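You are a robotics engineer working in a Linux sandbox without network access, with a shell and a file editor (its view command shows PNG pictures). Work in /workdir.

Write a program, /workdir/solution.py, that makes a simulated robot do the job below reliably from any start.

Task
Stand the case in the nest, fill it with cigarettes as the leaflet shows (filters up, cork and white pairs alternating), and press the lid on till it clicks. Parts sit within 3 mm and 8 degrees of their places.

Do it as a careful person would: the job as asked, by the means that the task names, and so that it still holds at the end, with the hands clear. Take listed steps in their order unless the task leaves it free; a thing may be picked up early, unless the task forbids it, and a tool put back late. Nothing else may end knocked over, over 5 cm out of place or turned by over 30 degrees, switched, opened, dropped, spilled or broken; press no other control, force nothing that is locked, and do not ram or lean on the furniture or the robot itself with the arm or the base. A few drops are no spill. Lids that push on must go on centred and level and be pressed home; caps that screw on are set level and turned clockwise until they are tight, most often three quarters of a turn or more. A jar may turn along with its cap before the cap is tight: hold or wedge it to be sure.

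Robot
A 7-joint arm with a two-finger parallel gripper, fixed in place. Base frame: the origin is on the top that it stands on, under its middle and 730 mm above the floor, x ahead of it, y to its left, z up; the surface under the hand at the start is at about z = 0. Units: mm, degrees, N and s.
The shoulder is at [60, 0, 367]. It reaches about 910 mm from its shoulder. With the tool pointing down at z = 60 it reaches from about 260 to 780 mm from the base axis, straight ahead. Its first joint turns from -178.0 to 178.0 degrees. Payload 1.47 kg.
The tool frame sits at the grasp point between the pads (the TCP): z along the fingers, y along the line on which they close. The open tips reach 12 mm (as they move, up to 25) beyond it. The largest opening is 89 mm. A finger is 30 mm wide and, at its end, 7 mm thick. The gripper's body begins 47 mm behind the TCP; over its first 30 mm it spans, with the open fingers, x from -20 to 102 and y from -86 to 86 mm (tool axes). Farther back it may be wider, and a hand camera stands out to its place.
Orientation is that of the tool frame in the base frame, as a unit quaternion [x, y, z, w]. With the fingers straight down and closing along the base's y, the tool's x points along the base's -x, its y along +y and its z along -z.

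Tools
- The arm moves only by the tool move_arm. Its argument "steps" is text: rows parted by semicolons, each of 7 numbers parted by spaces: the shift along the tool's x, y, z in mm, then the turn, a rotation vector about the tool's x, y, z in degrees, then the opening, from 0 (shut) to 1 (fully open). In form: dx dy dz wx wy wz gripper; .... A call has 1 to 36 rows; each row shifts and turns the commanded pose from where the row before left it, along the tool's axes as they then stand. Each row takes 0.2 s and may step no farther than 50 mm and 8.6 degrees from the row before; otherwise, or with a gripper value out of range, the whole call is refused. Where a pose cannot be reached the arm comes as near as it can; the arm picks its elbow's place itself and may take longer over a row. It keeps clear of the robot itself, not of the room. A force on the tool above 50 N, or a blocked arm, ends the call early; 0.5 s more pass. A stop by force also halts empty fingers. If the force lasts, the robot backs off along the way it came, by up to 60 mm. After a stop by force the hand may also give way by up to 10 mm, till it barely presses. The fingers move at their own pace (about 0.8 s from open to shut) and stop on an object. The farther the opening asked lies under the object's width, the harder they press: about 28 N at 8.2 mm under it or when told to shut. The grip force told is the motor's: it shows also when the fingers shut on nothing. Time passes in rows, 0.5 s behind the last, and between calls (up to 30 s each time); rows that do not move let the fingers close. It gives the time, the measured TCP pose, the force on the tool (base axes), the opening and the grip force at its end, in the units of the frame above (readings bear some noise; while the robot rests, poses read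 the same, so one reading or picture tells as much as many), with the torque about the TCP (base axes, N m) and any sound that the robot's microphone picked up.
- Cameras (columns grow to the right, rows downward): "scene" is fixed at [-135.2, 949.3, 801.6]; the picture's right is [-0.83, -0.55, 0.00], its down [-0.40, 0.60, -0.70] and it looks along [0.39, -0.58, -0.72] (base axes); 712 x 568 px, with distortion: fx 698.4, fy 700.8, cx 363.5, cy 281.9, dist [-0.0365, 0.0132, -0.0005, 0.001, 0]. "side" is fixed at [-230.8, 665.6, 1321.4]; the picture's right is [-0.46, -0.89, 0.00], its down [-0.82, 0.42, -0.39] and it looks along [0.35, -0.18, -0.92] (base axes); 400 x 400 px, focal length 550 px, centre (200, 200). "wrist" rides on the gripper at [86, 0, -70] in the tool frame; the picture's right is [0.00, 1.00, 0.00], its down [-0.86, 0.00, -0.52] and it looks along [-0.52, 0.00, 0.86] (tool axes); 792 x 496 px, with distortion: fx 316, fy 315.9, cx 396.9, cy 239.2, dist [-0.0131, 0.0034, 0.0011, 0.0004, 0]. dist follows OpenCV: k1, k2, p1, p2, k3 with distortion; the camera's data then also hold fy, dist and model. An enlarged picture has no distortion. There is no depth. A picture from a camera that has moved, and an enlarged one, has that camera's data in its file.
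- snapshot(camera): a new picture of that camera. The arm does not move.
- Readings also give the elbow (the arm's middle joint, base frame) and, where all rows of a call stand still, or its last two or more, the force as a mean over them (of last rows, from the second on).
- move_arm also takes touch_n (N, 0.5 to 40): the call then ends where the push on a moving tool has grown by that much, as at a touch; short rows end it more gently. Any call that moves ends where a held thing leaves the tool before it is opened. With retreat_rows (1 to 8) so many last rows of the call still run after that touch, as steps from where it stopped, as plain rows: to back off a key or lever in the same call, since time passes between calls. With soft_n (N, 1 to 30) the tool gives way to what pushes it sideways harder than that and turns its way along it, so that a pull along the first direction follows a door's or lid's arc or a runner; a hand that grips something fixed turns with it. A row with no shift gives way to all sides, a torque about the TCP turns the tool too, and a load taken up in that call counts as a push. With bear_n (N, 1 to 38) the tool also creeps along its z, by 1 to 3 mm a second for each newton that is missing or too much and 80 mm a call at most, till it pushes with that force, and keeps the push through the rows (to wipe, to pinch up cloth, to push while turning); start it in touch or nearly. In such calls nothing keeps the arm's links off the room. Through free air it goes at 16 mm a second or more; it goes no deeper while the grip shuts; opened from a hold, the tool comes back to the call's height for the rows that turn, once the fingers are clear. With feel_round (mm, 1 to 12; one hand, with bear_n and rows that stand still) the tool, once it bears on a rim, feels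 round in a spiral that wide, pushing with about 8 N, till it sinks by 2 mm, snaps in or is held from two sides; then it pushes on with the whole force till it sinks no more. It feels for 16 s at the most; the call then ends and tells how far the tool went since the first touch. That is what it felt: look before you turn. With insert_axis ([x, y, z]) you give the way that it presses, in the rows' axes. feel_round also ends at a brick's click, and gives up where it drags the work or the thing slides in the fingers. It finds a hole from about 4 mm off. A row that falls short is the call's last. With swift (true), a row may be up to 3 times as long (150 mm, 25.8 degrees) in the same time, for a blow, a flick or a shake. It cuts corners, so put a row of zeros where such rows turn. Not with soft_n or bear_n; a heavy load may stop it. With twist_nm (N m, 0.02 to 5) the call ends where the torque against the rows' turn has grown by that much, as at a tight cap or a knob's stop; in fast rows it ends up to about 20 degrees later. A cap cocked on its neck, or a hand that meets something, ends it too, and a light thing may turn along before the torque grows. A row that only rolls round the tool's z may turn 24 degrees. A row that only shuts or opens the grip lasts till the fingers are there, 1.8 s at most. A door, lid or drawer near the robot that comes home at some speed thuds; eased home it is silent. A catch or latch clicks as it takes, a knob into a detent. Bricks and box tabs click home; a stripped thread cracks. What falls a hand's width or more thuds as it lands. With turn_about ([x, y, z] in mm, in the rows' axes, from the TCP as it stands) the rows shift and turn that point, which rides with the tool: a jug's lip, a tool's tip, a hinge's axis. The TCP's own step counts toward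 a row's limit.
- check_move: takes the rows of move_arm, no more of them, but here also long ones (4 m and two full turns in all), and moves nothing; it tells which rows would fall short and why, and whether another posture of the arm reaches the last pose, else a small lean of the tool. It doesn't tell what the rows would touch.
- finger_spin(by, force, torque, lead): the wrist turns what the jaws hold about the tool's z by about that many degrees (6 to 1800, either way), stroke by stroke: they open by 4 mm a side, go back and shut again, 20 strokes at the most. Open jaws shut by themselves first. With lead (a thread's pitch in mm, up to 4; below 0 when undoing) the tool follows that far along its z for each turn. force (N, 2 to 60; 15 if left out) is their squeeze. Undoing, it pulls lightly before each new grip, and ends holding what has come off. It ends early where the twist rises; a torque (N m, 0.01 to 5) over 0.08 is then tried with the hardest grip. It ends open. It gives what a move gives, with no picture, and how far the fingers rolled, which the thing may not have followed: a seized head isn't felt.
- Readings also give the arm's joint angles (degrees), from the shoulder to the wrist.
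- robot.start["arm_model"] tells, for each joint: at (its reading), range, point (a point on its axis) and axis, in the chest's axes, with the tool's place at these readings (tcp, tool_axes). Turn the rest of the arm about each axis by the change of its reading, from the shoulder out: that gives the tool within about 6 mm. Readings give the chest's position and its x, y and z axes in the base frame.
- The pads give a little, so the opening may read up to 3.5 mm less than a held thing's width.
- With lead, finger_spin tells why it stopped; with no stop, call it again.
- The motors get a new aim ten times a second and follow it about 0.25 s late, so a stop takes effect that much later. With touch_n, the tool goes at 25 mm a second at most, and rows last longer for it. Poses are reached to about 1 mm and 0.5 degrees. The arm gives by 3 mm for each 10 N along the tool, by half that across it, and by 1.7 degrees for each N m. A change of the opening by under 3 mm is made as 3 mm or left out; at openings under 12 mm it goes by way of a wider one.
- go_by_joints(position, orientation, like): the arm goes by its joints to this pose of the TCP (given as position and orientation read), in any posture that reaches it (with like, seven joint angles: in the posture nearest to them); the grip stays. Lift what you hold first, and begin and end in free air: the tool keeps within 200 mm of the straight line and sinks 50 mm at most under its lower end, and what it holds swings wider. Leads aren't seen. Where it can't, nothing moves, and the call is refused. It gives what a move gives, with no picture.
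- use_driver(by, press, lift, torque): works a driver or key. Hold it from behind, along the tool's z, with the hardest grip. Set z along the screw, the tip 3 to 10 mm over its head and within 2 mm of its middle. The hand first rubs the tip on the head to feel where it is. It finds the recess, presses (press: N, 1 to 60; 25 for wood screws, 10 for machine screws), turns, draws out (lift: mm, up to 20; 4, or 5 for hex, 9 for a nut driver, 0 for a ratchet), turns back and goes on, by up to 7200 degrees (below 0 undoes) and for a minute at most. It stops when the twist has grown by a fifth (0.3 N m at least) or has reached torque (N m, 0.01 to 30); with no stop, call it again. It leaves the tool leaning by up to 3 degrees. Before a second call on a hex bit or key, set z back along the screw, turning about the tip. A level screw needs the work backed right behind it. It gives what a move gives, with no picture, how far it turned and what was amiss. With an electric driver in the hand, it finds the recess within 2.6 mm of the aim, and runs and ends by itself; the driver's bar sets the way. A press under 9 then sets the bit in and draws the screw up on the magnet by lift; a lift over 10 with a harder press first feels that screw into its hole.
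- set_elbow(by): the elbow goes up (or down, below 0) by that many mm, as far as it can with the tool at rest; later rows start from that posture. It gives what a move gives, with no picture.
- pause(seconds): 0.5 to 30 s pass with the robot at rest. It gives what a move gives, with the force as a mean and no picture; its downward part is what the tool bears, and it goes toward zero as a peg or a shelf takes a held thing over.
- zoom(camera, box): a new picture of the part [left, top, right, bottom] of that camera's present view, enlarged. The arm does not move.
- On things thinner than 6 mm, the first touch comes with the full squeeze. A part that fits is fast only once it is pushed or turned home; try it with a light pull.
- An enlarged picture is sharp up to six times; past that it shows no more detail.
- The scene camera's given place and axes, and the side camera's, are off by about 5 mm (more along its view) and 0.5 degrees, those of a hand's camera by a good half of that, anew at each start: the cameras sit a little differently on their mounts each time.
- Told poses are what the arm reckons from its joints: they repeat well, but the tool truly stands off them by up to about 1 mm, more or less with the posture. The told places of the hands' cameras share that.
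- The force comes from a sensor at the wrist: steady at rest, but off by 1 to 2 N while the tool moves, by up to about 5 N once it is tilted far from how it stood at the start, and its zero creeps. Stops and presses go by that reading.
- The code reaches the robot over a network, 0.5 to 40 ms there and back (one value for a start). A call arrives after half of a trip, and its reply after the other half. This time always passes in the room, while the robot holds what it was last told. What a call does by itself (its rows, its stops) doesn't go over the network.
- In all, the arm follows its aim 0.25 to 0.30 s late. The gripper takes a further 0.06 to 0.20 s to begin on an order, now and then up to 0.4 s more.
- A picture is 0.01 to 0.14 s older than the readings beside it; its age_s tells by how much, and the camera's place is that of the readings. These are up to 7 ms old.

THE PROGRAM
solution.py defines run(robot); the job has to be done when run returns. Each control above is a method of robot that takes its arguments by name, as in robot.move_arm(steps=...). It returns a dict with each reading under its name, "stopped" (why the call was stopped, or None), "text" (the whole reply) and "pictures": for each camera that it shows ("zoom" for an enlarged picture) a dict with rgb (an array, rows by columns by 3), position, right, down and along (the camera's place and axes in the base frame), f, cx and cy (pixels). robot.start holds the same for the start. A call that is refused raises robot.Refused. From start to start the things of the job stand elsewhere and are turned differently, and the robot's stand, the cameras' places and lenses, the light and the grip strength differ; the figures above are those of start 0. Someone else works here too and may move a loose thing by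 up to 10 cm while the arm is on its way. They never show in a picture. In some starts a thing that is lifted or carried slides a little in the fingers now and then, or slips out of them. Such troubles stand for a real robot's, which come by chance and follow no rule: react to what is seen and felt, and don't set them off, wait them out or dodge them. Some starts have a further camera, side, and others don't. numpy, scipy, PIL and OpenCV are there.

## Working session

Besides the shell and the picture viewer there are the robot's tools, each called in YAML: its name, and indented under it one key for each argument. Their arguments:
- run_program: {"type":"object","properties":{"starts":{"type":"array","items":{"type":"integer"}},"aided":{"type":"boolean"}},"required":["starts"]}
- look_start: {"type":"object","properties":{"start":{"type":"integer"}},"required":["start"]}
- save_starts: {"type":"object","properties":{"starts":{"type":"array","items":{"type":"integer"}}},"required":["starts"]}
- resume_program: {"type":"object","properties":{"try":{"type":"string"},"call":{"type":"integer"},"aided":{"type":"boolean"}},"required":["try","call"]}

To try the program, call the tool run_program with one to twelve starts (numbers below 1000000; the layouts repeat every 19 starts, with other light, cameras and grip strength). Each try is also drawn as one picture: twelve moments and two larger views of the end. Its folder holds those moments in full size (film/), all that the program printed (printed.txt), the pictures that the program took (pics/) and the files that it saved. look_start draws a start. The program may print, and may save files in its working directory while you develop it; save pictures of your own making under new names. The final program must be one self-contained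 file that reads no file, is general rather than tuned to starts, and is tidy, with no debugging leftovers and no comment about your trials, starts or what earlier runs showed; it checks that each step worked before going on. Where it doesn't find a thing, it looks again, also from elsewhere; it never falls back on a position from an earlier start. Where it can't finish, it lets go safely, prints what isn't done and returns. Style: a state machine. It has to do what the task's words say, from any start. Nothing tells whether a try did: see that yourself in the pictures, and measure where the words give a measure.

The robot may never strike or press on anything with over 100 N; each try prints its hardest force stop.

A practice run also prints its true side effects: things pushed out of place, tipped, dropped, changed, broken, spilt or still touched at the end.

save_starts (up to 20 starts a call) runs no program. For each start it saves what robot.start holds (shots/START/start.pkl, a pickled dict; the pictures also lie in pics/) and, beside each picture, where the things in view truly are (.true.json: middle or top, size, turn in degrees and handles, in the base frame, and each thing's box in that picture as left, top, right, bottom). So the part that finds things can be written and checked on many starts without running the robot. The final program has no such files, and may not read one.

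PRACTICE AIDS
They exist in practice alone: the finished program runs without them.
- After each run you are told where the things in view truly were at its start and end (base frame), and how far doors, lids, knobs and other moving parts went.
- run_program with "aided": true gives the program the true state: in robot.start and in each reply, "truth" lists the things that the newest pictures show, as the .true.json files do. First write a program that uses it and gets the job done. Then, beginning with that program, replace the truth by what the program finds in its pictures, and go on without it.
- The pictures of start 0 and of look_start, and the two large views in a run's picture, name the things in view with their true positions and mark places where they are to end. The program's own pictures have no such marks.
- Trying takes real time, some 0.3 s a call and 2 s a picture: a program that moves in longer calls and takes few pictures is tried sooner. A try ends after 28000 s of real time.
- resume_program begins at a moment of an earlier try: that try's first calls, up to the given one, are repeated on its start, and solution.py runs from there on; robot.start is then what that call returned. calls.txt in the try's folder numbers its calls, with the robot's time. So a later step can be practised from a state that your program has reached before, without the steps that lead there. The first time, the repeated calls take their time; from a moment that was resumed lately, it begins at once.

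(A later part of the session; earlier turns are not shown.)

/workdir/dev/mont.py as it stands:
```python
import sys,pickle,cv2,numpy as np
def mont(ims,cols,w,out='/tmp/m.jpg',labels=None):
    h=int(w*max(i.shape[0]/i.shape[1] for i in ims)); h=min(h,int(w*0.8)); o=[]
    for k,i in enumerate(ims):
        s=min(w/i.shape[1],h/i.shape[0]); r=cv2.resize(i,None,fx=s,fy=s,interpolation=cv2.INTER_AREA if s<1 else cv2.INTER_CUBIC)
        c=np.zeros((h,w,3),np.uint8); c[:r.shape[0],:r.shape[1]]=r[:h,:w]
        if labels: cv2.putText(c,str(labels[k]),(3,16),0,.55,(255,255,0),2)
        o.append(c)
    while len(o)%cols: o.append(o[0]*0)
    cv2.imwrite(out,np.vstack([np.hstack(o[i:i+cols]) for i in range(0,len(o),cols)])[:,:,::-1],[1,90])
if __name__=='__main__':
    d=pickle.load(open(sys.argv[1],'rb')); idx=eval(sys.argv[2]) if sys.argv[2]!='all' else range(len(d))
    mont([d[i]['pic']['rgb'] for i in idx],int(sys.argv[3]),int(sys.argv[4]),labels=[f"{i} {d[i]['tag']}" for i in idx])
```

```bash
cd /workdir/dev && cat p4_vision.py
```

```text
# ---------------------------------------------------------------- seeing

# Doubts: how far a pose may be off, in shifts along x, y, z and in turns about them.
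ON_THE_TABLE = (5, 5, 0.2, 0.1, 0.1, 3)
IN_PLACE = (1.5, 1.5, 0.4, 0, 0, 1)
IN_THE_RACK = (2, 2, 0.3, 0.3, 0.3, 0)
IN_A_CELL = (1, 1, 2, 0.7, 0.7, 0)
IN_THE_FINGERS = (2.5, 0.4, 3, 0.4, 5, 0.4)
JUST_SEEN = (1.5, 1.5, 0.8, 0.6, 0.6, 1)
FREE = (5, 5, 5, 8, 8, 8)
FIXED = (0,) * 6
WOBBLE = 0.5


def ramp(values, zero, one):
    return np.clip((values - zero) / (one - zero), 0, 1)


def log_colours(rgb):
    """Per pixel: redness, blueness and brightness, on a logarithmic scale."""
    red, green, blue = cv2.split(np.log(cv2.GaussianBlur(rgb.astype(np.float32), (0, 0), 0.8) + 2))
    return np.dstack([red - green, blue - green, green])


def table_colour(views):
    """The colour of the green table top as one camera shows it; all paints are judged against it."""
    colours = np.vstack([log_colours(view.rgb)[::4, ::4].reshape(-1, 3) for view in views])
    colours = colours[colours[:, 2] > 3.8]
    greenness = colours[:, 0] + colours[:, 1]
    return np.median(colours[(greenness < np.percentile(greenness, 12) + 0.08) & (colours[:, 0] < -0.05)], axis=0)


class Camera:
    """What has been learnt about a camera: its colour cast, and how far it sits off its told place."""

    def __init__(self):
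        self.table = np.array([-0.2, -0.13, 4.8])
        self.offset = np.eye(4)
        self.doubt = (4, 4, 7, 0.5, 0.5, 0.5)


class View:
    """One picture, free of distortion, with the blocks that stand in front of the things in it."""

    def __init__(self, picture, camera, blinds=()):
        self.camera, self.blinds = camera, list(blinds)
        axes = np.array([picture["right"], picture["down"], picture["along"]]).T
        self.told = pose(Rotation.from_matrix(axes).as_matrix(), picture["position"])
        self.focal, self.centre = picture["f"], np.array([picture["cx"], picture["cy"]])
        self.rgb = picture["rgb"]
        if picture.get("dist") is not None:
            def lens(fy):
                return np.array([[self.focal, 0, self.centre[0]], [0, fy, self.centre[1]], [0, 0, 1]])
            distortion = np.array(picture["dist"], float)
            self.rgb = cv2.undistort(self.rgb, lens(picture["fy"]), distortion, None, lens(self.focal))
        self.size = np.array(self.rgb.shape[1::-1])
        self.paints = {}

    def smooth(self):
        return np.sqrt(cv2.GaussianBlur(self.rgb.astype(np.float32), (0, 0), 0.9))

    def known(self):
        """A mask of the pixels that tell something about the things."""
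        known = ~self.cover(self.blinds)
        known[[0, -1]] = known[:, [0, -1]] = False
        return known

    @property
    def frame(self):
        return self.told @ self.camera.offset

    def project(self, points, frame=None):
        return self.pixels(carry(inverse(self.frame if frame is None else frame), points))

    def shows(self, points, margin=3, blinds=()):
        pixels = self.project(points)
        seen = ((pixels > margin) & (pixels < self.size - margin)).all(-1)
        for box in [*self.blinds, *blinds]:
            seen &= ~box.hides(self.frame[:3, 3], points)
        return seen

    def cover(self, boxes):
        """A mask of the pixels that the blocks take up."""
        mask = np.zeros(self.rgb.shape[:2], np.uint8)
        for box in boxes:
            skin = box.skin(box.half.max() / 3)
            skin = skin[carry(inverse(self.frame), skin)[:, 2] > 15]
            if len(skin):
                cv2.fillConvexPoly(mask, cv2.convexHull(self.project(skin).round().astype(np.int32)), 1)
        return mask > 0

    def without(self, boxes):
        """The same view with more blocks blanked out."""
        view = copy.copy(self)
        view.blinds, view.known = self.blinds + boxes, self.known & ~self.cover(boxes)
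        return view

    def scale(self, point):
        """How many pixels a mm takes up at the point."""
        return self.focal / np.linalg.norm(point - self.frame[:3, 3])

    def index_of(self, pixels):
        spots = np.clip(pixels + 0.5, 0, self.size - 1).astype(np.intp)
        return spots[..., 1] * self.size[0] + spots[..., 0]

    def edge_field(self, blur):
        """For each pixel, a vector as long as the edge there is clear, at twice the angle of its normal."""
        across, down = (cv2.Sobel(self.smooth, cv2.CV_32F, *order, scale=1 / 8) for order in ((1, 0), (0, 1)))
        field = np.dstack([(across ** 2 - down ** 2).sum(-1), 2 * (across * down).sum(-1)])
        field *= (self.known / (np.linalg.norm(field, axis=-1) + 0.03))[..., None]
        return cv2.GaussianBlur(field, (0, 0), blur).reshape(-1, 2)

    def look_up(self, paint, pixels):
        if not self.paints:
            width = CIGARETTE_WIDTH * self.focal * max(0.3, -self.told[2, 2]) / self.told[2, 3]
            colours = log_colours(self.rgb) - self.camera.table - (0.2, 0.13, 0)
            # Where the picture is blown out it has lost its colour cast.
            colours[..., :2] *= ramp(self.rgb.min(-1, keepdims=True).astype(np.float32), 232, 212)
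            for name, value in paint_maps(colours, width).items():
                self.paints[name] = np.int8(np.round(80 * np.clip(value, -1.5, 1.5)))
        index = self.index_of(pixels)
        return self.paints[paint].take(index) / np.float32(80), self.known.take(index)

    def sample(self, paint, pixels):
        """For each pixel, from -1 to 1: how much it speaks for that paint; 0 where nothing can be told."""
        evidence, known = self.look_up(paint, pixels)
        return evidence * known

    def pixels(self, points):
        """Where points that are given in the camera's own frame show."""
        return points[..., :2] / np.maximum(points[..., 2:], 1) * self.focal + self.centre


def paint_maps(colours, width):
    """The evidence for each paint, from colours in which white paper has no redness and no blueness.

    width is that of a cigarette on the table, in pixels."""
    red, blue, light = cv2.split(colours.astype(np.float32))
    neutral = ramp(np.hypot(red, blue - 0.02), 0.15, 0.09)
    table = ramp(np.hypot(red + 0.2, (blue + 0.13) * 1.1), 0.16, 0.09)
    paper = neutral * ramp(light, 0.1, 0.35)
    grey = ramp(np.hypot(red + 0.01, blue - 0.05), 0.13, 0.08) * ramp(light, -1.4, -0.9) * ramp(light, 0.75, 0.5)
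    warm = ramp(blue, -0.12, -0.2) * ramp(red, -0.06, 0.02)
    gold = warm * ramp(red + 0.42 * blue, 0.02, -0.02) * ramp(blue, -0.2, -0.28)
    cork = ramp(red, 0.27, 0.36) * ramp(blue, -0.35, -0.5) * (1 - gold)
    wood = warm * ramp(red, 0.08, 0.14) * (1 - gold) * (1 - cork)
    bluish = ramp(blue, 0.08, 0.17) * ramp(red, 0.0, -0.06)
    cloth = bluish * ramp(blue + 1.2 * red, 0.03, -0.03) * ramp(blue, 0.47, 0.38) * ramp(light, -0.75, -0.45)
    navy = bluish * (1 - cloth)
    sheen = ramp(blue, -0.16, -0.06) * (1 - table) * (1 - cloth)
    dark = ramp(light, -0.9, -1.4)
    stick = neutral * ramp(light, -0.35, -0.05)
    whiteness = light + np.minimum(np.minimum(red, blue), 0)
    ridge = cv2.morphologyEx(whiteness, cv2.MORPH_TOPHAT, np.ones((int(2.5 * width) | 1,) * 2))
    return {"whiteness": whiteness, "redness": 2 * np.maximum(red, 0.12), "blueness": 2 * blue,
            "streak": stick * ramp(ridge, 0.15, 0.4),
            "table": 2 * table - 1 + dark * (1 - table), "wood": 2 * wood - 1,
            "grey": 2 * grey - 1, "paper": 2 * stick - 1, "not paper": 1 - 2 * paper,
            "gold": 3 * gold - 1.5 + 0.7 * wood, "cork": 2 * cork - 1 + 0.6 * wood,
            "paper stick": stick, "cork stick": cork,
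            "blue": np.maximum(2 * navy + 0.6 * cloth, np.maximum(1.3 * sheen, 0.9 * dark)) - 1,
            "navy or gold": 2 * np.maximum(navy, gold) - 1,
            "hollow": np.maximum(2 * navy, 1.3 * dark) - 1,
            "label": 2 * np.maximum(neutral, 0.45 * (1 - table)) - 1, "print": 2 * np.maximum(navy, 0.7 * sheen) - 1}


def paint_score(shape, frames, views):
    """For each pose: the area over which the views show the shape's paints, less that where they don't."""
    frames = np.asarray(frames, np.float32)
    total = np.zeros(len(frames))
    for view in views:
        seen = inverse(view.frame).astype(np.float32) @ frames
        axes, place = seen[:, :3, :3].transpose(0, 2, 1), seen[:, None, :3, 3]
        for paint, patches in shape.patches.items():
            patches = np.asarray(patches, np.float32)
            points = patches[:, :3] @ axes + place
            area = -np.einsum("npk,npk->np", patches[:, 3:] @ axes, points) / np.linalg.norm(points, axis=-1)
            total += (np.maximum(area, 0) * view.sample(paint, view.pixels(points))).sum(1)
    return total / len(views)


def paint_match(shape, frame, views, others=()):
    """The share of the shape, as the views would show it, that has the right paint: from -1 to 1."""
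    score = area = 0.0
    for view, (paint, patches) in itertools.product(views, shape.patches.items()):
        patches = np.array(patches)
        points = carry(frame, patches[:, :3])
        rays = view.frame[:3, 3] - points
        facing = (patches[:, 3:] @ frame[:3, :3].T * rays).sum(1) / np.linalg.norm(rays, axis=1)
        weights = np.maximum(facing, 0) * view.shows(points, blinds=others)
        score, area = score + weights @ view.sample(paint, view.project(points)), area + weights.sum()
    return score / max(area, 300.0)


STATIONS = np.r_[0, np.arange(2.5, CIGARETTE_LENGTH, 5), CIGARETTE_LENGTH].astype(np.float32)
STATION_WEIGHTS = np.r_[4, np.ones(len(STATIONS) - 2), 4]


def stick_evidence(shape, frames, view):
    """For each pose of a cigarette and each station along it: how well it stands out from what is beside it."""
    def stands_out(paint, inner, outer):
        (a, a_known), (b, b_known) = view.look_up(paint, view.pixels(inner)), view.look_up(paint, view.pixels(outer))
        return np.clip((a - b) / 0.3, -0.5, 1) * a_known * b_known

    def flanks(paint, points):
        wide = [stands_out(paint, points, points + side * 9 * across) for side in (-1, 1)]
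        snug = [stands_out(paint, points + side * 2.2 * across, points + side * 6 * across) for side in (-1, 1)]
        return (np.minimum(*wide) + np.minimum(*snug)) / 2

    seen = (inverse(view.frame) @ frames).astype(np.float32)
    axis = seen[:, None, :3, 2]
    points = seen[:, None, :3, 3] + STATIONS[:, None] * axis
    ray = points[:, 10:11] / np.linalg.norm(points[:, 10:11], axis=-1, keepdims=True)
    across = np.cross(axis, ray)
    across /= np.linalg.norm(across, axis=-1, keepdims=True) + 1e-6
    outward = np.cross(ray, across) * np.float32([[-1], [1]])
    ends = points[:, [0, -1]] + outward * np.abs((axis * ray).sum(-1, keepdims=True)) * CIGARETTE_WIDTH / 2
    tips = stands_out("whiteness", ends - 2.5 * outward, ends + 2.5 * outward)
    joint = np.searchsorted(STATIONS, CIGARETTE_LENGTH - FILTER_LENGTH)
    filter_paint = "redness" if shape.kind == "cork" else "whiteness"
    if shape.kind == "cork":
        tips[:, 1] = np.maximum(tips[:, 1], stands_out(filter_paint, ends - 1.2 * outward, ends + 2.5 * outward)[:, 1])
    sides = flanks("whiteness", points[:, 1:joint]), flanks(filter_paint, points[:, joint:-1])
    return np.column_stack([tips[:, 0], *sides, tips[:, 1]])


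def score(shape, frames, views):
    """For each pose: how much the views speak for it."""
    if isinstance(shape, Cigarette):
        return np.mean([stick_evidence(shape, frames, view) @ STATION_WEIGHTS for view in views], axis=0)
    return paint_score(shape, frames, views)


def match(shape, frame, views, others=()):
    """From -1 to 1: how well the part of the shape that the views would show agrees with them."""
    if not isinstance(shape, Cigarette):
        return paint_match(shape, frame, views, others)
    weights = [STATION_WEIGHTS * view.shows(carry(frame, STATIONS[:, None] * UP), blinds=others) for view in views]
    evidence = [stick_evidence(shape, frame[None], view)[0] for view in views]
    return np.sum(np.multiply(weights, evidence)) / max(np.sum(weights), 6)


def varied(frame, about, steps):
    """The poses that frame takes when about, which carries it, is nudged by each of the steps."""
    moves = np.tile(np.eye(4), (len(steps), 1, 1))
    moves[:, :3, :3], moves[:, :3, 3] = Rotation.from_rotvec(steps[:, 3:], degrees=True).as_matrix(), steps[:, :3]
    return about @ moves @ (inverse(about) @ frame)


def polish(shape, frame, judge, spread, floors=None, about=None, rounds=9, count=90):
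    """Improve a pose by trying others round it; judge scores a list of poses. Gives the pose and its score.

    spread is a doubt as for fit_edges. With floors (lowest, highest), the lowest corner is kept between them."""
    def tried(steps):
        frames = varied(frame, about, steps)
        if floors:
            lowest = (frames[:, 2, :3] @ shape.corners.T).min(1) + frames[:, 2, 3]
            frames[:, 2, 3] += np.clip(lowest, *floors) - lowest
        return frames

    about = pose(place=shape.centre(frame)) if about is None else about
    random = np.random.default_rng(0)
    middle, spread = np.zeros(6), np.array(spread, float)
    for _ in range(rounds):
        steps = middle + random.normal(size=(count, 6)) * spread * (np.arange(count) > 0)[:, None]
        best = steps[np.argsort(-judge(tried(steps)))[:count // 8]]
        middle, spread = best.mean(0), 0.55 * spread + 0.36 * np.sqrt(((best - middle) ** 2).mean(0))
    return tried(middle[None])[0], judge(tried(middle[None]))[0]


def judge_of(shape, views):
    return lambda frames: score(shape, frames, views)


def likely_places(views, paint, height, size, area, count, blinds=()):
    """The spots on the table where most of a paint is seen at that height; area is (x, y, reach)."""
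    ticks = np.arange(-area[2], area[2] + 1, 5.0)
    grid = np.stack(np.meshgrid(ticks + area[0], ticks + area[1], [height], indexing="ij"), -1)[:, :, 0]
    evidence = witnesses = 0
    for view in views:
        shown = view.shows(grid, blinds=blinds)
        evidence = evidence + shown * np.maximum(view.sample(paint, view.project(grid)), -0.3)
        witnesses = witnesses + shown
    window = (int(size / 5) | 1,) * 2
    seen = cv2.blur(np.maximum(evidence, 0) / (witnesses + 1), window)
    contrast = seen - 0.5 * cv2.blur(seen, (2 * window[0] + 1,) * 2)
    contrast[(np.hypot(grid[..., 0], grid[..., 1]) > 1000) | (ROBOT_STAND[0].distance(grid * (1, 1, 0) + UP) < 0)] = 0
    places = []
    while len(places) < count and contrast.max() > 0.004:
        places.append(grid[np.unravel_index(contrast.argmax(), contrast.shape)][:2])
        contrast[np.linalg.norm(grid[..., :2] - places[-1], axis=-1) < 0.7 * size] = 0
    return places


def search(shape, views, places, stride, floors=(0, 0), rests=None, keep=4):
    """Poses of the shape near the places that fit the paints, best first, each with its score."""
< truncated lines 299-325 >
...random(2500, random).apply(UP * half)
    ways[::2, 2] = 0
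    middles = place + random.normal(0, scatter, ways.shape) + ways * random.uniform(-0.8, 0.8, (len(ways), 1))
    sticks = np.c_[middles, ways]
    scores = scored(sticks)
    for _ in range(50):
        best = np.argsort(-scores)[:crowd]
        sticks, scores = sticks[best], scores[best]
        leaders = sticks[random.integers(crowd // 5, size=crowd)]
        pull = leaders - sticks + random.permutation(sticks) - random.permutation(sticks)
        young = sticks + 0.6 * pull + random.normal(0, 0.4, sticks.shape)
        young[::8, 3:] *= -1
        rivals = scored(young)
        sticks[rivals > scores], scores = young[rivals > scores], np.maximum(scores, rivals)
    middle, way = np.split(sticks[scores.argmax()], 2)
    return pose(turn_onto(UP, way / half), middle - way), scores.max()


def visible_outline(shape, frame, view, others, rough, margin):
    """The points of the outline that the view shows, with their pixels and their normals in the picture."""
    eye = view.frame[:3, 3]
    own, directions = shape.outline(carry(inverse(frame), eye), rough)
    points = carry(frame, own)
    seen = view.shows(points, margin, others)
    for box in shape.solids(frame):
        seen &= ~box.hides(eye, points, slack=0.8)
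    pixels = view.project(points)
    along = view.project(points + directions @ frame[:3, :3].T) - pixels
    length = np.linalg.norm(along, axis=1, keepdims=True)
    seen &= length[:, 0] > 0.2 * view.scale(shape.centre(frame))
    return own[seen], pixels[seen], along[seen, ::-1] * (1, -1) / length[seen]


def edge_judge(shape, frame, views, others):
    """A judge of poses near frame: how much of their outline runs along edges in the views."""
    def judge(frames):
        total = np.zeros(len(frames))
        for view, own, facing, field in evidence:
            seen = (inverse(view.frame) @ frames).astype(np.float32)
            pixels = view.pixels(own @ seen[:, :3, :3].transpose(0, 2, 1) + seen[:, None, :3, 3])
            total += np.einsum("npk,pk->n", field[view.index_of(pixels)], facing)
        return total

    evidence = []
    for view in views:
        own, _, normals = visible_outline(shape, frame, view, others, False, 0)
        facing = np.c_[normals[:, 0] ** 2 - normals[:, 1] ** 2, 2 * normals.prod(1)]
        field = view.edge_field(0.6 * view.scale(shape.centre(frame)))
        evidence.append((view, np.float32(own), np.float32(facing), field))
    return judge


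def match_edges(shape, frame, view, hunt, reach, others=()):
    """Pair the visible points of the shape's outline with edges in the picture.

    The outline as a whole may lie up to hunt mm off, and each point up to reach mm more. Gives the points,
    their normals in the picture, the edges' places along these, and how many points were tried."""
    scale = view.scale(shape.centre(frame))
    hunt, reach = hunt * scale, max(2.0, reach * scale)
    own, pixels, normals = visible_outline(shape, frame, view, others, hunt > 0, reach + 4)
    if not len(own):
        return own, pixels, np.zeros(0), 0
    ticks, strengths, offsets = edge_profiles(view, pixels, normals, hunt + reach)
    expected = np.zeros(len(own))
    if hunt:
        nearby = cv2.dilate(strengths, np.ones((1, 2 * int(reach) + 1)))
        nearby = cv2.GaussianBlur(nearby, (4 * int(reach) + 1, 1), reach)
        shifts = np.array([shift for shift in itertools.product(np.linspace(-hunt, hunt, 21), repeat=2)
                           if np.hypot(*shift) <= hunt])
        columns = np.round((shifts @ normals.T - ticks[0]) * 2).astype(int)
        votes = nearby[np.arange(len(own)), columns].sum(1) * (1 - 0.15 * (shifts ** 2).sum(1) / hunt ** 2)
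        expected = normals @ shifts[votes.argmax()]
    away = (ticks - expected[:, None]) / reach
    pull = strengths * np.exp(-away ** 2) * (np.abs(away) <= 1)
    found = pull.max(1) > 0
    places = (pixels * normals).sum(1) + offsets[np.arange(len(own)), pull.argmax(1)]
    return own[found], normals[found], places[found], len(own)


def edge_profiles(view, pixels, normals, span):
    """Along each normal, in steps of half a pixel: the strength of any edge there, and its exact place."""
    ticks = np.arange(-np.ceil(span) - 2, np.ceil(span) + 2.1, 0.5)
    profile = 0
    for side in (-1.5, 0, 1.5):
        spots = (pixels + normals[:, ::-1] * (side, -side))[:, None] + normals[:, None] * ticks[:, None]
        profile = profile + cv2.remap(view.smooth, spots.astype(np.float32), None, cv2.INTER_LINEAR,
                                      borderMode=cv2.BORDER_REPLICATE) / 3
    slope, ticks = np.linalg.norm(profile[:, 3:] - profile[:, :-3], axis=-1), ticks[1:-4] + 0.75
    before, here, after = slope[:, :-2], slope[:, 1:-1], slope[:, 2:]
    peaks = (here > before) & (here >= after) & (here > 0.13)
    bend = np.minimum(before - 2 * here + after, -1e-6)
    return ticks, peaks * np.sqrt(np.minimum(here, 1.5)), ticks + 0.25 * (before - after) / bend


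def edge_errors(frame, view, matches, offset):
    """In mm, how far each point of the outline lies from the edge that it was paired with."""
    own, normals, places, _ = matches
    points, eye = carry(frame, own), view.told @ offset
    depth = np.linalg.norm(points - eye[:3, 3], axis=1)
    return ((view.project(points, eye) * normals).sum(1) - places) * depth / view.focal


def least_squares(errors, doubt, tolerances, start):
    """The step that makes the errors small, outliers aside, and stays within about doubt of zero."""
    step, free = start.copy(), doubt > 0
    for tolerance in tolerances:
        now = errors(step)
        jacobian = np.array([(errors(step + 0.01 * unit) - now) / 0.01 for unit in np.eye(len(step))[free]]).T
        weights = 0.1 / (1 + (now / tolerance) ** 2) ** 2 / tolerances[-1] ** 2
        normal = jacobian.T * weights @ jacobian + np.diag(doubt[free] ** -2)
        step[free] -= np.linalg.solve(normal, jacobian.T * weights @ now + step[free] / doubt[free] ** 2)
    return step


def fit_edges(shape, frame, views, doubt, hunt, others=(), about=None, camera=None, wobble=0):
    """Fit a pose that is up to hunt mm off to the edges in the views.

    doubt holds for shifts and turns of the frame about, by default upright at the shape's middle. With a camera,
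    its offset is fitted too. Each view may be off by about wobble mm. Gives the pose and the share of the outline
    that lies on edges; that tends to a half where hardly any of the outline shows."""
    about = pose(place=shape.centre(frame)) if about is None else about
    prior, mount = inverse(about) @ frame, camera and camera.offset
    doubt = np.r_[doubt, camera.doubt if camera else FIXED, np.full(3 * len(views), wobble)].astype(float)
    moved = np.zeros(len(doubt))

    def frames(step):
        common = nudged(about, step[:6]) @ prior
        return [shifted(common, shift) for shift in step[12:].reshape(-1, 3)]

    def errors(step):
        offsets = [nudged(mount, step[6:12]) if view.camera is camera else view.camera.offset for view in views]
        return np.concatenate([edge_errors(*seen) for seen in zip(frames(step), views, matches, offsets)])

    rounds = (1, 0.8 + hunt / 4), (0.6, 0.8 + hunt / 6), (0.3, 0.8 + hunt / 12), (0, 0.8), (0, 0.55), (0, 0.45)
    for share, reach in rounds:
        matches = [match_edges(shape, guess, view, hunt * share, reach, others)
                   for guess, view in zip(frames(moved), views)]
        moved = least_squares(errors, doubt, reach * 0.45 + hunt * share * np.array([1, 0.2, 0]), moved)
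        if camera:
            camera.offset = nudged(mount, moved[6:12])
    good, tried = (np.abs(errors(moved)) < 0.35).sum(), sum(count for *_, count in matches)
    return nudged(about, moved[:6]) @ prior, (good + max(0, 20 - tried) / 2) / max(20, tried)


def filter_end(frame, views, others):
    """From -1 to 1: whether the end of a cigarette's filter is white, as it has to be; 0 if no view shows it."""
    spots = carry(frame, [UP * CIGARETTE_LENGTH + level(angle) * 1.2 for angle in range(0, 360, 45)])
    rays = [view.frame[:3, 3] - spots[0] for view in views]
    evidence = [view.sample("paper", view.project(spots)).mean() for view, ray in zip(views, rays)
                if ray @ frame[:3, 2] > 0.35 * np.linalg.norm(ray) and view.shows(spots, blinds=others).all()]
    return max(evidence, default=0)


def merit(shape, fit, views, others):
    """How good a fit is, which is a pose and its share of good edges: 3 at the most."""
    return 2 * fit[1] + match(shape, fit[0], views, others)


def open_merit(shape, fit, views, others):
    """The merit of a fit for a thing that is out of the fingers' shade, where a filter's end has to show white."""
    flaw = min(0, filter_end(fit[0], views, others)) if isinstance(shape, Cigarette) else 0
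    return merit(shape, fit, views, others) + flaw


def refine(shape, frame, views, doubt, hunt, others, about=None, wobble=0):
    """Fit a pose to the edges: as it is, as the paints would have it, and from where edges beckon.

    Gives the best fit and its share of good edges, which is cut the more, the farther the fit lies beyond the doubt."""
    def fit_from(start, reach):
        fitted, share = fit_edges(shape, start, views, doubt, reach, others, about, wobble=wobble)
        move = inverse(about) @ fitted @ inverse(frame) @ about
        surprise = np.r_[move[:3, 3], turn_vector(move[:3, :3])] / np.maximum(doubt, 1)
        return fitted, share - 0.06 * np.log1p(surprise @ surprise)

    about = pose(place=shape.centre(frame)) if about is None else about
    painted = polish(shape, frame, judge_of(shape, views), 2 * np.array(doubt), about=about, count=160)[0]
    fits = [fit_from(start, hunt) for start in (frame, painted)]
    fits += [fit_from(start, hunt / 4) for start in edge_starts(shape, frame, views, doubt, others, about)]
    return max(fits, key=lambda fit: merit(shape, fit, views, others))


def edge_starts(shape, frame, views, doubt, others, about, count=3):
    """A few poses round frame, unlike each other, whose outlines run along edges."""
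    random, judge = np.random.default_rng(0), edge_judge(shape, frame, views, others)
    steps = random.normal(size=(3000, 6)) * doubt * random.uniform(0.8, 2.5, (3000, 1))
    for size in (0.25, 0.1):
        best = steps[np.argsort(-judge(varied(frame, about, steps)))[:40]]
        steps = np.repeat(best, 25, axis=0) + random.normal(size=(1000, 6)) * doubt * size
    frames = varied(frame, about, steps)
    corners = shape.corners @ frames[:, :3, :3].transpose(0, 2, 1) + frames[:, None, :3, 3]
    scores, starts = judge(frames), []
    while len(starts) < count and scores.max() > -np.inf:
        starts.append(frames[scores.argmax()])
        scores[np.linalg.norm(corners - corners[scores.argmax()], axis=-1).max(1) < 3] = -np.inf
    return starts


def fit_camera(shape, place, views):
    """Fit a thing on the table and the offset of the views' camera together. Gives the pose and its share."""
    camera, fits = views[0].camera, []
    for depth in (0, -6, 6):
        camera.offset = pose(place=(0, 0, depth))
        frame = search(shape, views, [place], 6, keep=1)[0][0]
        for hunt in (8, 4):
            frame, share = fit_edges(shape, frame, views, ON_THE_TABLE, hunt, camera=camera, wobble=WOBBLE / 2)
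        fits.append((frame, share, camera.offset))
    frame, share, camera.offset = max(fits, key=lambda fit: fit[1])
    return frame, share


def identify(shape, guess, views, others, admits, seats=()):
    """The pose of a case, lid or nest near the guess that fits close views best, with its share of good edges.

    admits tells whether a pose is possible at all."""
    doubt = FREE if isinstance(shape, Packet) else ON_THE_TABLE
    starts = [guess, *seats]
    for frame, _ in search(shape, views, [shape.centre(guess)[:2]], 7, shape.floors, keep=3):
        rest = max(shape.rests, key=lambda rest: abs(rest[2, :3] @ frame[2, :3]) + 0.1 * rest[2, 2] * frame[2, 2])
        flat = pose(turn_onto(frame[:3, :3] @ rest[2, :3] * np.sign(rest[2, :3] @ frame[2, :3]), UP) @ frame[:3, :3])
        flats = [shape.resting(flat, *shape.centre(frame)[:2], 0, floor) for floor in set(shape.floors)]
        starts.append(frame)
        starts += [polish(shape, start, judge_of(shape, views), (3, 3, 0, 0, 0, 3), rounds=5)[0] for start in flats]
    starts = [fit_edges(shape, start, views, doubt, 5, others, wobble=WOBBLE)[0] for start in starts]
    fits = [fit_edges(shape, start, views, doubt, 2, others, wobble=WOBBLE) for start in starts]
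    fits = [(frame, share * admits(frame)) for frame, share in fits]
    frame, share = max(fits, key=lambda fit: merit(shape, fit, views, others))
    if shape is LID:
        frame = max(frame, frame @ LID.upended, key=lambda way: way_up(way, views, others))
    return frame, share


def way_up(frame, views, others):
    """How much speaks for the lid being this way up: its print, and the inner rim in views that face its mouth."""
    rays = [carry(inverse(frame), view.frame[:3, 3]) - LID.middle for view in views]
    rims = [fit_edges(LID_MOUTH, frame, [view], FIXED, 0.8, others, wobble=WOBBLE)[1] - 0.28
            for view, ray in zip(views, rays) if ray[2] < -0.75 * np.linalg.norm(ray)]
    return match(LID, frame, views, others) + sum(rims) / len(views)


def ring_strength(frame, views, others):
    """How clearly the views show the gold ring that a white cigarette has where its filter begins."""
    heights, total = np.arange(-10, 10, 0.2), 0.0
    for view in views:
        eye = carry(inverse(frame), view.frame[:3, 3])
        lines = [level(bearing(eye) + angle) * CIGARETTE_WIDTH / 2 for angle in (-30, -15, 0, 15, 30)]
        points = carry(frame, np.array(lines)[:, None] + UP * (CIGARETTE_LENGTH - FILTER_LENGTH + heights[:, None]))
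        if view.shows(points[2], blinds=others).mean() > 0.7:
            blueness = view.sample("blueness", view.project(points)).mean(0)
            total += np.median(blueness) - blueness[np.abs(heights) < 4].min()
    return total


def identify_stick(shape, guess, views, others):
    """The pose of a cigarette near the guess that fits close views best, with its share of good edges."""
    frame, share = refine(shape, guess, views, (4, 4, 4, 6, 6, 6), 3, others, wobble=WOBBLE)
    if shape.kind == "white":
        frame = max(frame, frame @ shape.upended, key=lambda way: ring_strength(way, views, others) + 0.1 * way[2, 2])
    for floor in (0, BOARD_TOP):
        middle = np.r_[shape.centre(frame)[:2], floor + CIGARETTE_WIDTH / 2]
        if abs(tilt(frame) - 90) < 3.5 and abs(shape.centre(frame)[2] - middle[2]) < 3.5:
            axes = turn([0, 0, bearing(frame[:3, 2])]) @ turn([0, 90, 0])
            lying = pose(axes, middle - axes @ shape.middle)
            frame = fit_edges(shape, lying, views, (2, 2, 0, 0, 0, 2), 2, others, wobble=WOBBLE)[0]
    return shape.squared(frame), share
```

```bash
cd /workdir/dev && cat x_pm.py; python x_pm.py 032_start30117 0 30 4 480; sed -n 295,330p p4_vision.py
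```

```text
"""montage of a try's own pictures: python pm.py RUN lo hi cols width"""
import sys,glob,cv2,os
from mont import mont
d=sorted(glob.glob(f'/workdir/runs/{sys.argv[1]}*'))[-1]
fs=[f for f in sorted(glob.glob(d+'/pics/*.png')) if int(sys.argv[2])<=int(os.path.basename(f).split('_')[0])<=int(sys.argv[3])]
mont([cv2.imread(f)[:,:,::-1].copy() for f in fs],int(sys.argv[4]),int(sys.argv[5]),labels=[os.path.basename(f)[:-4] for f in fs])


def search(shape, views, places, stride, floors=(0, 0), rests=None, keep=4):
    """Poses of the shape near the places that fit the paints, best first, each with its score."""
    loose = floors[1] > floors[0]
    shifts = stride * np.array(list(itertools.product((-1, 0, 1), (-1, 0, 1), (0,))))
    starts = []
    for place, rest in itertools.product(places, rests or shape.rests):
        turned = [shape.resting(rest, *place, yaw, np.mean(floors)) for yaw in range(0, 360, 15)]
        frames = [shifted(frame, shift) for frame in turned for shift in shifts]
        scores = paint_score(shape, frames, views).reshape(2, -1)
        starts += [(half.max(), frames[k * len(half) + half.argmax()]) for k, half in enumerate(scores)]
    spread = np.array([0.7 * stride, 0.7 * stride, 4 * loose, 5 * loose, 5 * loose, 8])
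    starts.sort(key=lambda start: -start[0])
    found = [polish(shape, frame, judge_of(shape, views), spread, floors) for _, frame in starts[:2 * keep]]
    return sorted(found, key=lambda result: -result[1])[:keep]


def search_stick(shape, views, place, scatter):
    """The pose of a cigarette that passes near the place and fits the views best, with its score.

    A crowd of guesses, each a middle and a way from there to the filter's end, is bred by differential evolution."""
    def scored(sticks):
        sticks[:, 3:] *= half / np.linalg.norm(sticks[:, 3:], axis=1, keepdims=True)
        sticks[:, 2] = np.maximum(sticks[:, 2], np.abs(sticks[:, 5]) + 2)
        frames = np.tile(np.eye(4), (len(sticks), 1, 1))
        frames[:, :3, 2], frames[:, :3, 3] = sticks[:, 3:] / half, sticks[:, :3] - sticks[:, 3:]
        return score(shape, frames, views)

    random, half, crowd = np.random.default_rng(0), CIGARETTE_LENGTH / 2, 120
    ways = Rotation.random(2500, random).apply(UP * half)
    ways[::2, 2] = 0
    middles = place + random.normal(0, scatter, ways.shape) + ways * random.uniform(-0.8, 0.8, (len(ways), 1))
    sticks = np.c_[middles, ways]
    scores = scored(sticks)
    for _ in range(50):
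```

```bash
cd /workdir/dev && cat p5_bench.py
```

```text
# ---------------------------------------------------------------- the bench


class Thing:
    """A thing of the job, with its pose as last seen; sure is cleared when that pose is in doubt.

    It moves along with its base, which is the thing that it stands in, or the arm.
    snags counts the times that no way was found to take it."""

    def __init__(self, shape, frame, base=None):
        self.shape, self.sure, self.snags = shape, True, 0
        self.put(frame, base)

    def put(self, frame, base=None):
        self.base = base
        self.frame = frame

    @property
    def frame(self):
        return self.base.frame @ self.local if self.base else self.local

    @frame.setter
    def frame(self, frame):
        self.local = inverse(self.base.frame) @ frame if self.base else frame

    @property
    def centre(self):
        return self.shape.centre(self.frame)

    @property
    def corners(self):
        return carry(self.frame, self.shape.corners)

    @property
    def rise(self):
        """How far it has to be lifted to come free."""
        rim = self.base.corners[:, 2].max() if isinstance(self.base, Thing) else 0
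        return max(50, rim + 15 - self.corners[:, 2].min())

    def solids(self):
        return self.shape.solids(self.frame)

    def rides(self, other):
        return self.base is other or (isinstance(self.base, Thing) and self.base.rides(other))


class Ground:
    """A map of the table top: how far round each spot it is bare, and how high other things are heaped."""

    def __init__(self, views, known):
        ticks = np.arange(-950, 951, 10.0)
        self.grid = np.stack(np.meshgrid(ticks, ticks, [0.0], indexing="ij"), -1)[:, :, 0]
        witnesses = votes = 0
        for view in views:
            shown = view.shows(self.grid, blinds=[box.grown(6) for box in known])
            witnesses, votes = witnesses + shown, votes + shown * (view.sample("table", view.project(self.grid)) > 0)
        self.bare = 10 * cv2.distanceTransform(np.uint8(votes > 0), cv2.DIST_L2, 3)
        heaped = cv2.morphologyEx(np.uint8((witnesses > 0) & (votes == 0)), cv2.MORPH_OPEN, np.ones((3, 3)))
        self.heap = np.minimum(20 * cv2.distanceTransform(heaped, cv2.DIST_L2, 3), 55)

    def depth(self, points):
        """How deep the points reach into a heap."""
        cells = np.clip(np.round((points[:, :2] + 950) / 10).astype(int), 0, len(self.heap) - 1)
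        return max(0, (self.heap[cells[:, 0], cells[:, 1]] - points[:, 2]).max())


class Bench:
    """All that is known about the things round the robot, and which of them is in the fingers."""

    def __init__(self):
        self.things, self.cigarettes, self.stands = [], [], []
        self.leaflet = self.nest = self.case = self.lid = self.ground = self.held = None

    def add(self, shape, frame, base=None):
        self.things.append(Thing(shape, frame, base))
        return self.things[-1]

    def pack(self, thing):
        """The thing with all that moves along with it."""
        return [other for other in self.things if thing and (other is thing or other.rides(thing))]

    def bulk(self, thing):
        """The blocks of the thing's pack, in its own frame."""
        return [box.at(inverse(thing.frame)) for other in self.pack(thing) for box in other.solids()]

    def obstacles(self, *ignored):
        standing = [thing for thing in self.things if thing.sure or not isinstance(thing.shape, Cigarette)]
        ignored = [*ignored, *self.pack(self.held)]
        return ROBOT_STAND + [box for thing in standing if thing not in ignored for box in thing.solids()]

    def screens(self):
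        """The blocks that are tall enough to hide a thing altogether."""
        return ROBOT_STAND + [box.grown(12) for box in self.leaflet.solids()]

    def rivals(self, thing):
        """The other things that are known for sure and that might be taken for this one."""
        return [other for other in self.things
                if other not in (thing, self.leaflet) and other.sure and other.shape.telltale == thing.shape.telltale]

    def suggestions(self, thing, views, area):
        """Rough poses for a thing that is sought, leaving out what is known to be something else."""
        masks = [box.grown(3) for other in self.rivals(thing) for box in other.solids()]
        if not isinstance(thing.shape, Cigarette):
            return suggest(thing.shape, [view.without(masks) for view in views], area, self.screens())
        views = [view.without(masks + self.leaflet.solids()[:1]) for view in views]
        found = stick_candidates(thing.shape, views, area, self.screens())
        found += [polish(thing.shape, seat, judge_of(thing.shape, views), IN_THE_RACK) for _, seat in self.seats(thing)]
        return distinct(thing.shape, [fit for fit in found if self.admits(thing, fit[0])], views, 0.3)

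    def seats(self, thing):
        """The free places that the thing can sit in, each as the thing that has it and as a pose."""
        seats = {CASE: [(self.nest, CASE_SEAT)], LID: [(self.case, LID_SEAT)]}.get(thing.shape, [])
        if isinstance(thing.shape, Cigarette):
            seats = [(self.case, cell_seat(*cell)) for cell in CELLS]
            seats += [(stand, slot) for stand in self.stands for slot in stand.shape.slots]
        seats = [(base, base.frame @ seat) for base, seat in seats]
        return [(base, seat) for base, seat in seats
                if all(gap(seat, other.frame)[0] > 6 for other in self.rivals(thing))]

    def seats_near(self, thing):
        return [seat for _, seat in self.seats(thing) if np.linalg.norm(seat[:2, 3] - thing.centre[:2]) < 70]

    def settle(self, thing, frame):
        """Note where a thing has been seen, and with that what it sits in."""
        thing.put(frame)
        thing.sure = True
        for base, seat in self.seats(thing):
            if enters(thing.shape, frame, seat):
                thing.put(frame, base)
        if thing is self.case and self.sits(thing):
            thing.frame = levelled(frame, CASE_HEIGHT)

    def anchor(self, target):
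        """Give the nest, or the case in it, the height that it must have: a single view trades height for distance."""
        target.frame = raised(target.frame, NEST_FLOOR * (target is self.case) - target.frame[2, 3])

    def admits(self, thing, frame):
        """Whether the thing can be in that pose: it may stand in a seat, but it cannot lie inside anything else."""
        holders = [base for base, seat in self.seats(thing)
                   if any(enters(thing.shape, frame @ end, seat) for end in (np.eye(4), thing.shape.upended))]
        nested = self.pack(thing) + [other for other, holder in itertools.product(self.things, holders)
                                     if other is holder or holder.rides(other)]
        others = [other for other in self.things if other.sure and other not in nested]
        if isinstance(thing.shape, Cigarette):
            axis = carry(frame, STATIONS[:, None] * UP)
            solids = ROBOT_STAND + [box for other in others for box in other.solids()]
            return all(box.distance(axis).min() > -7 and box.distance(axis).mean() > 3 for box in solids)
        solids = [box for other in others if other not in self.cigarettes for box in other.solids()]
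        return all(box.distance(thing.shape.centre(frame)) > 6 for box in solids)

    def sits(self, thing, within=5, slant=5):
        """Whether the case or the lid is in its seat, less than within above it and leaning by less than slant."""
        errors = [seat_error(thing.frame, seat) for base, seat in self.seats(thing) if base is thing.base]
        return any(above < within and leaning < slant for _, above, leaning in errors)

    def filling(self):
        """The cigarettes that are down in a cell of their kind, by cell."""
        inside = [thing for thing in self.cigarettes if thing.sure and thing.base is self.case]
        return {cell: thing for thing, (cell, kind) in itertools.product(inside, CELLS.items())
                if thing.shape.kind == kind and max(seat_error(thing.local, cell_seat(*cell))[:2]) < 5}

    def free_spots(self, shoulder, thing, count=3):
        """Bare places within easy reach where the thing can be set down."""
        grid = self.ground.grid.reshape(-1, 3)
        radius = np.linalg.norm(grid[:, :2] - shoulder[:2], axis=1)
        handy = (radius > 330) & (radius < 640)
        grid, radius, bare = grid[handy], radius[handy], self.ground.bare.ravel()[handy]
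        spare = np.min([box.distance(grid) for box in self.obstacles(thing)] + [bare + 10], axis=0)
        detour = np.linalg.norm(grid - self.nest.centre, axis=1)
        worth = np.minimum(spare, 120) - 0.2 * np.abs(radius - 480) - 0.03 * detour
        worth[spare < thing.shape.radius + 12] = -np.inf
        spots = []
        while len(spots) < count and worth.max() > -np.inf:
            spots.append(grid[worth.argmax()])
            worth[np.linalg.norm(grid - spots[-1], axis=1) < 80] = -np.inf
        return spots


def seat_error(frame, seat):
    """How far a pose is from a seat: sideways, upwards, and in the angle of its upright axis."""
    frame = inverse(seat) @ frame
    return np.hypot(*frame[:2, 3]), frame[2, 3], tilt(frame)


def enters(shape, frame, seat):
    """Whether a thing in that pose is in the seat, be it only part of the way."""
    aside, above, leaning = seat_error(frame, seat)
    play, slant = (5, 6) if isinstance(shape, Cigarette) else (12, 12)
    return aside < play and -5 < above < 28 and leaning < slant


def around(place, by):
    return [place + by * np.array(corner) for corner in itertools.product((-1, 1), repeat=2)]


def find_stands(views, area):
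    """The poses of the two stands, by kind; empty where they are not both seen."""
    places = likely_places(views, "wood", 15, 150, area, 4)
    found = [[search(shape, views, around(place, 20), 14, keep=2)[0] for place in places] for shape in STANDS.values()]
    pairs = [pair for pair in itertools.product(*found) if gap(pair[0][0], pair[1][0])[0] > 150]
    best = max(pairs, key=lambda pair: pair[0][1] + pair[1][1], default=())
    stands = {kind: frame for kind, (frame, _) in zip(STANDS, best) if paint_match(STANDS[kind], frame, views) > 0.42}
    return stands if len(stands) == len(STANDS) else {}


def identify_stand(shape, guess, views, others):
    """The pose of a stand in the neighbourhood of the guess that fits the views best, with its share of good edges."""
    places = [guess[:2, 3], *likely_places(views, "wood", 15, 150, (*guess[:2, 3], 150), 2)]
    fits = search(shape, views, [near for place in places for near in around(place, 20)], 14, keep=5)
    for hunt, twins in ((12, [np.eye(4)]), (4, Shape.twins)):
        fits = [fit_edges(shape, frame @ twin, views, ON_THE_TABLE, hunt, others, wobble=2 * WOBBLE)
                for frame, _ in fits for twin in twins]
    return max(fits, key=lambda fit: merit(shape, fit, views, others))


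def find_leaflet(views, area):
    places = [near for place in likely_places(views, "paper", 100, 250, area, 2) for near in around(place, 45)]
    found = search(LEAFLET, views, places, 28, keep=3)
    return next((frame for frame, _ in found if paint_match(LEAFLET, frame, views) > 0.45), None)


def distinct(shape, found, views, least):
    """Of scored poses, the best one at each place, if it matches the views that well; the best come first."""
    kept = []
    for frame, _ in sorted(found, key=lambda result: -result[1]):
        apart = all(np.linalg.norm(shape.centre(frame) - shape.centre(other)) > 25 for other in kept)
        if apart and match(shape, frame, views) > least:
            kept.append(frame)
    return kept


def suggest(shape, views, area, blinds):
    """Rough poses of a loose thing, one for each place where the views may show it."""
    paint, height, size = shape.telltale
    places = likely_places(views, paint, height, size, area, 8, blinds)
    found = [search(shape, views, around(place, 20) if size > 120 else [place], 11, shape.floors, keep=1)[0]
             for place in places]
    return distinct(shape, found, views, 0.15)


def stick_candidates(shape, views, area, blinds):
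    """Scored poses of a cigarette that may lie or lean anywhere, on the table or on another thing."""
    return [search_stick(shape, views, np.r_[place, height], 5)
            for height, count in ((4, 8), (15, 4), (30, 3), (50, 2), (90, 2), (118, 1))
            for place in likely_places(views, "streak", height, 22, area, count, blinds)]
```

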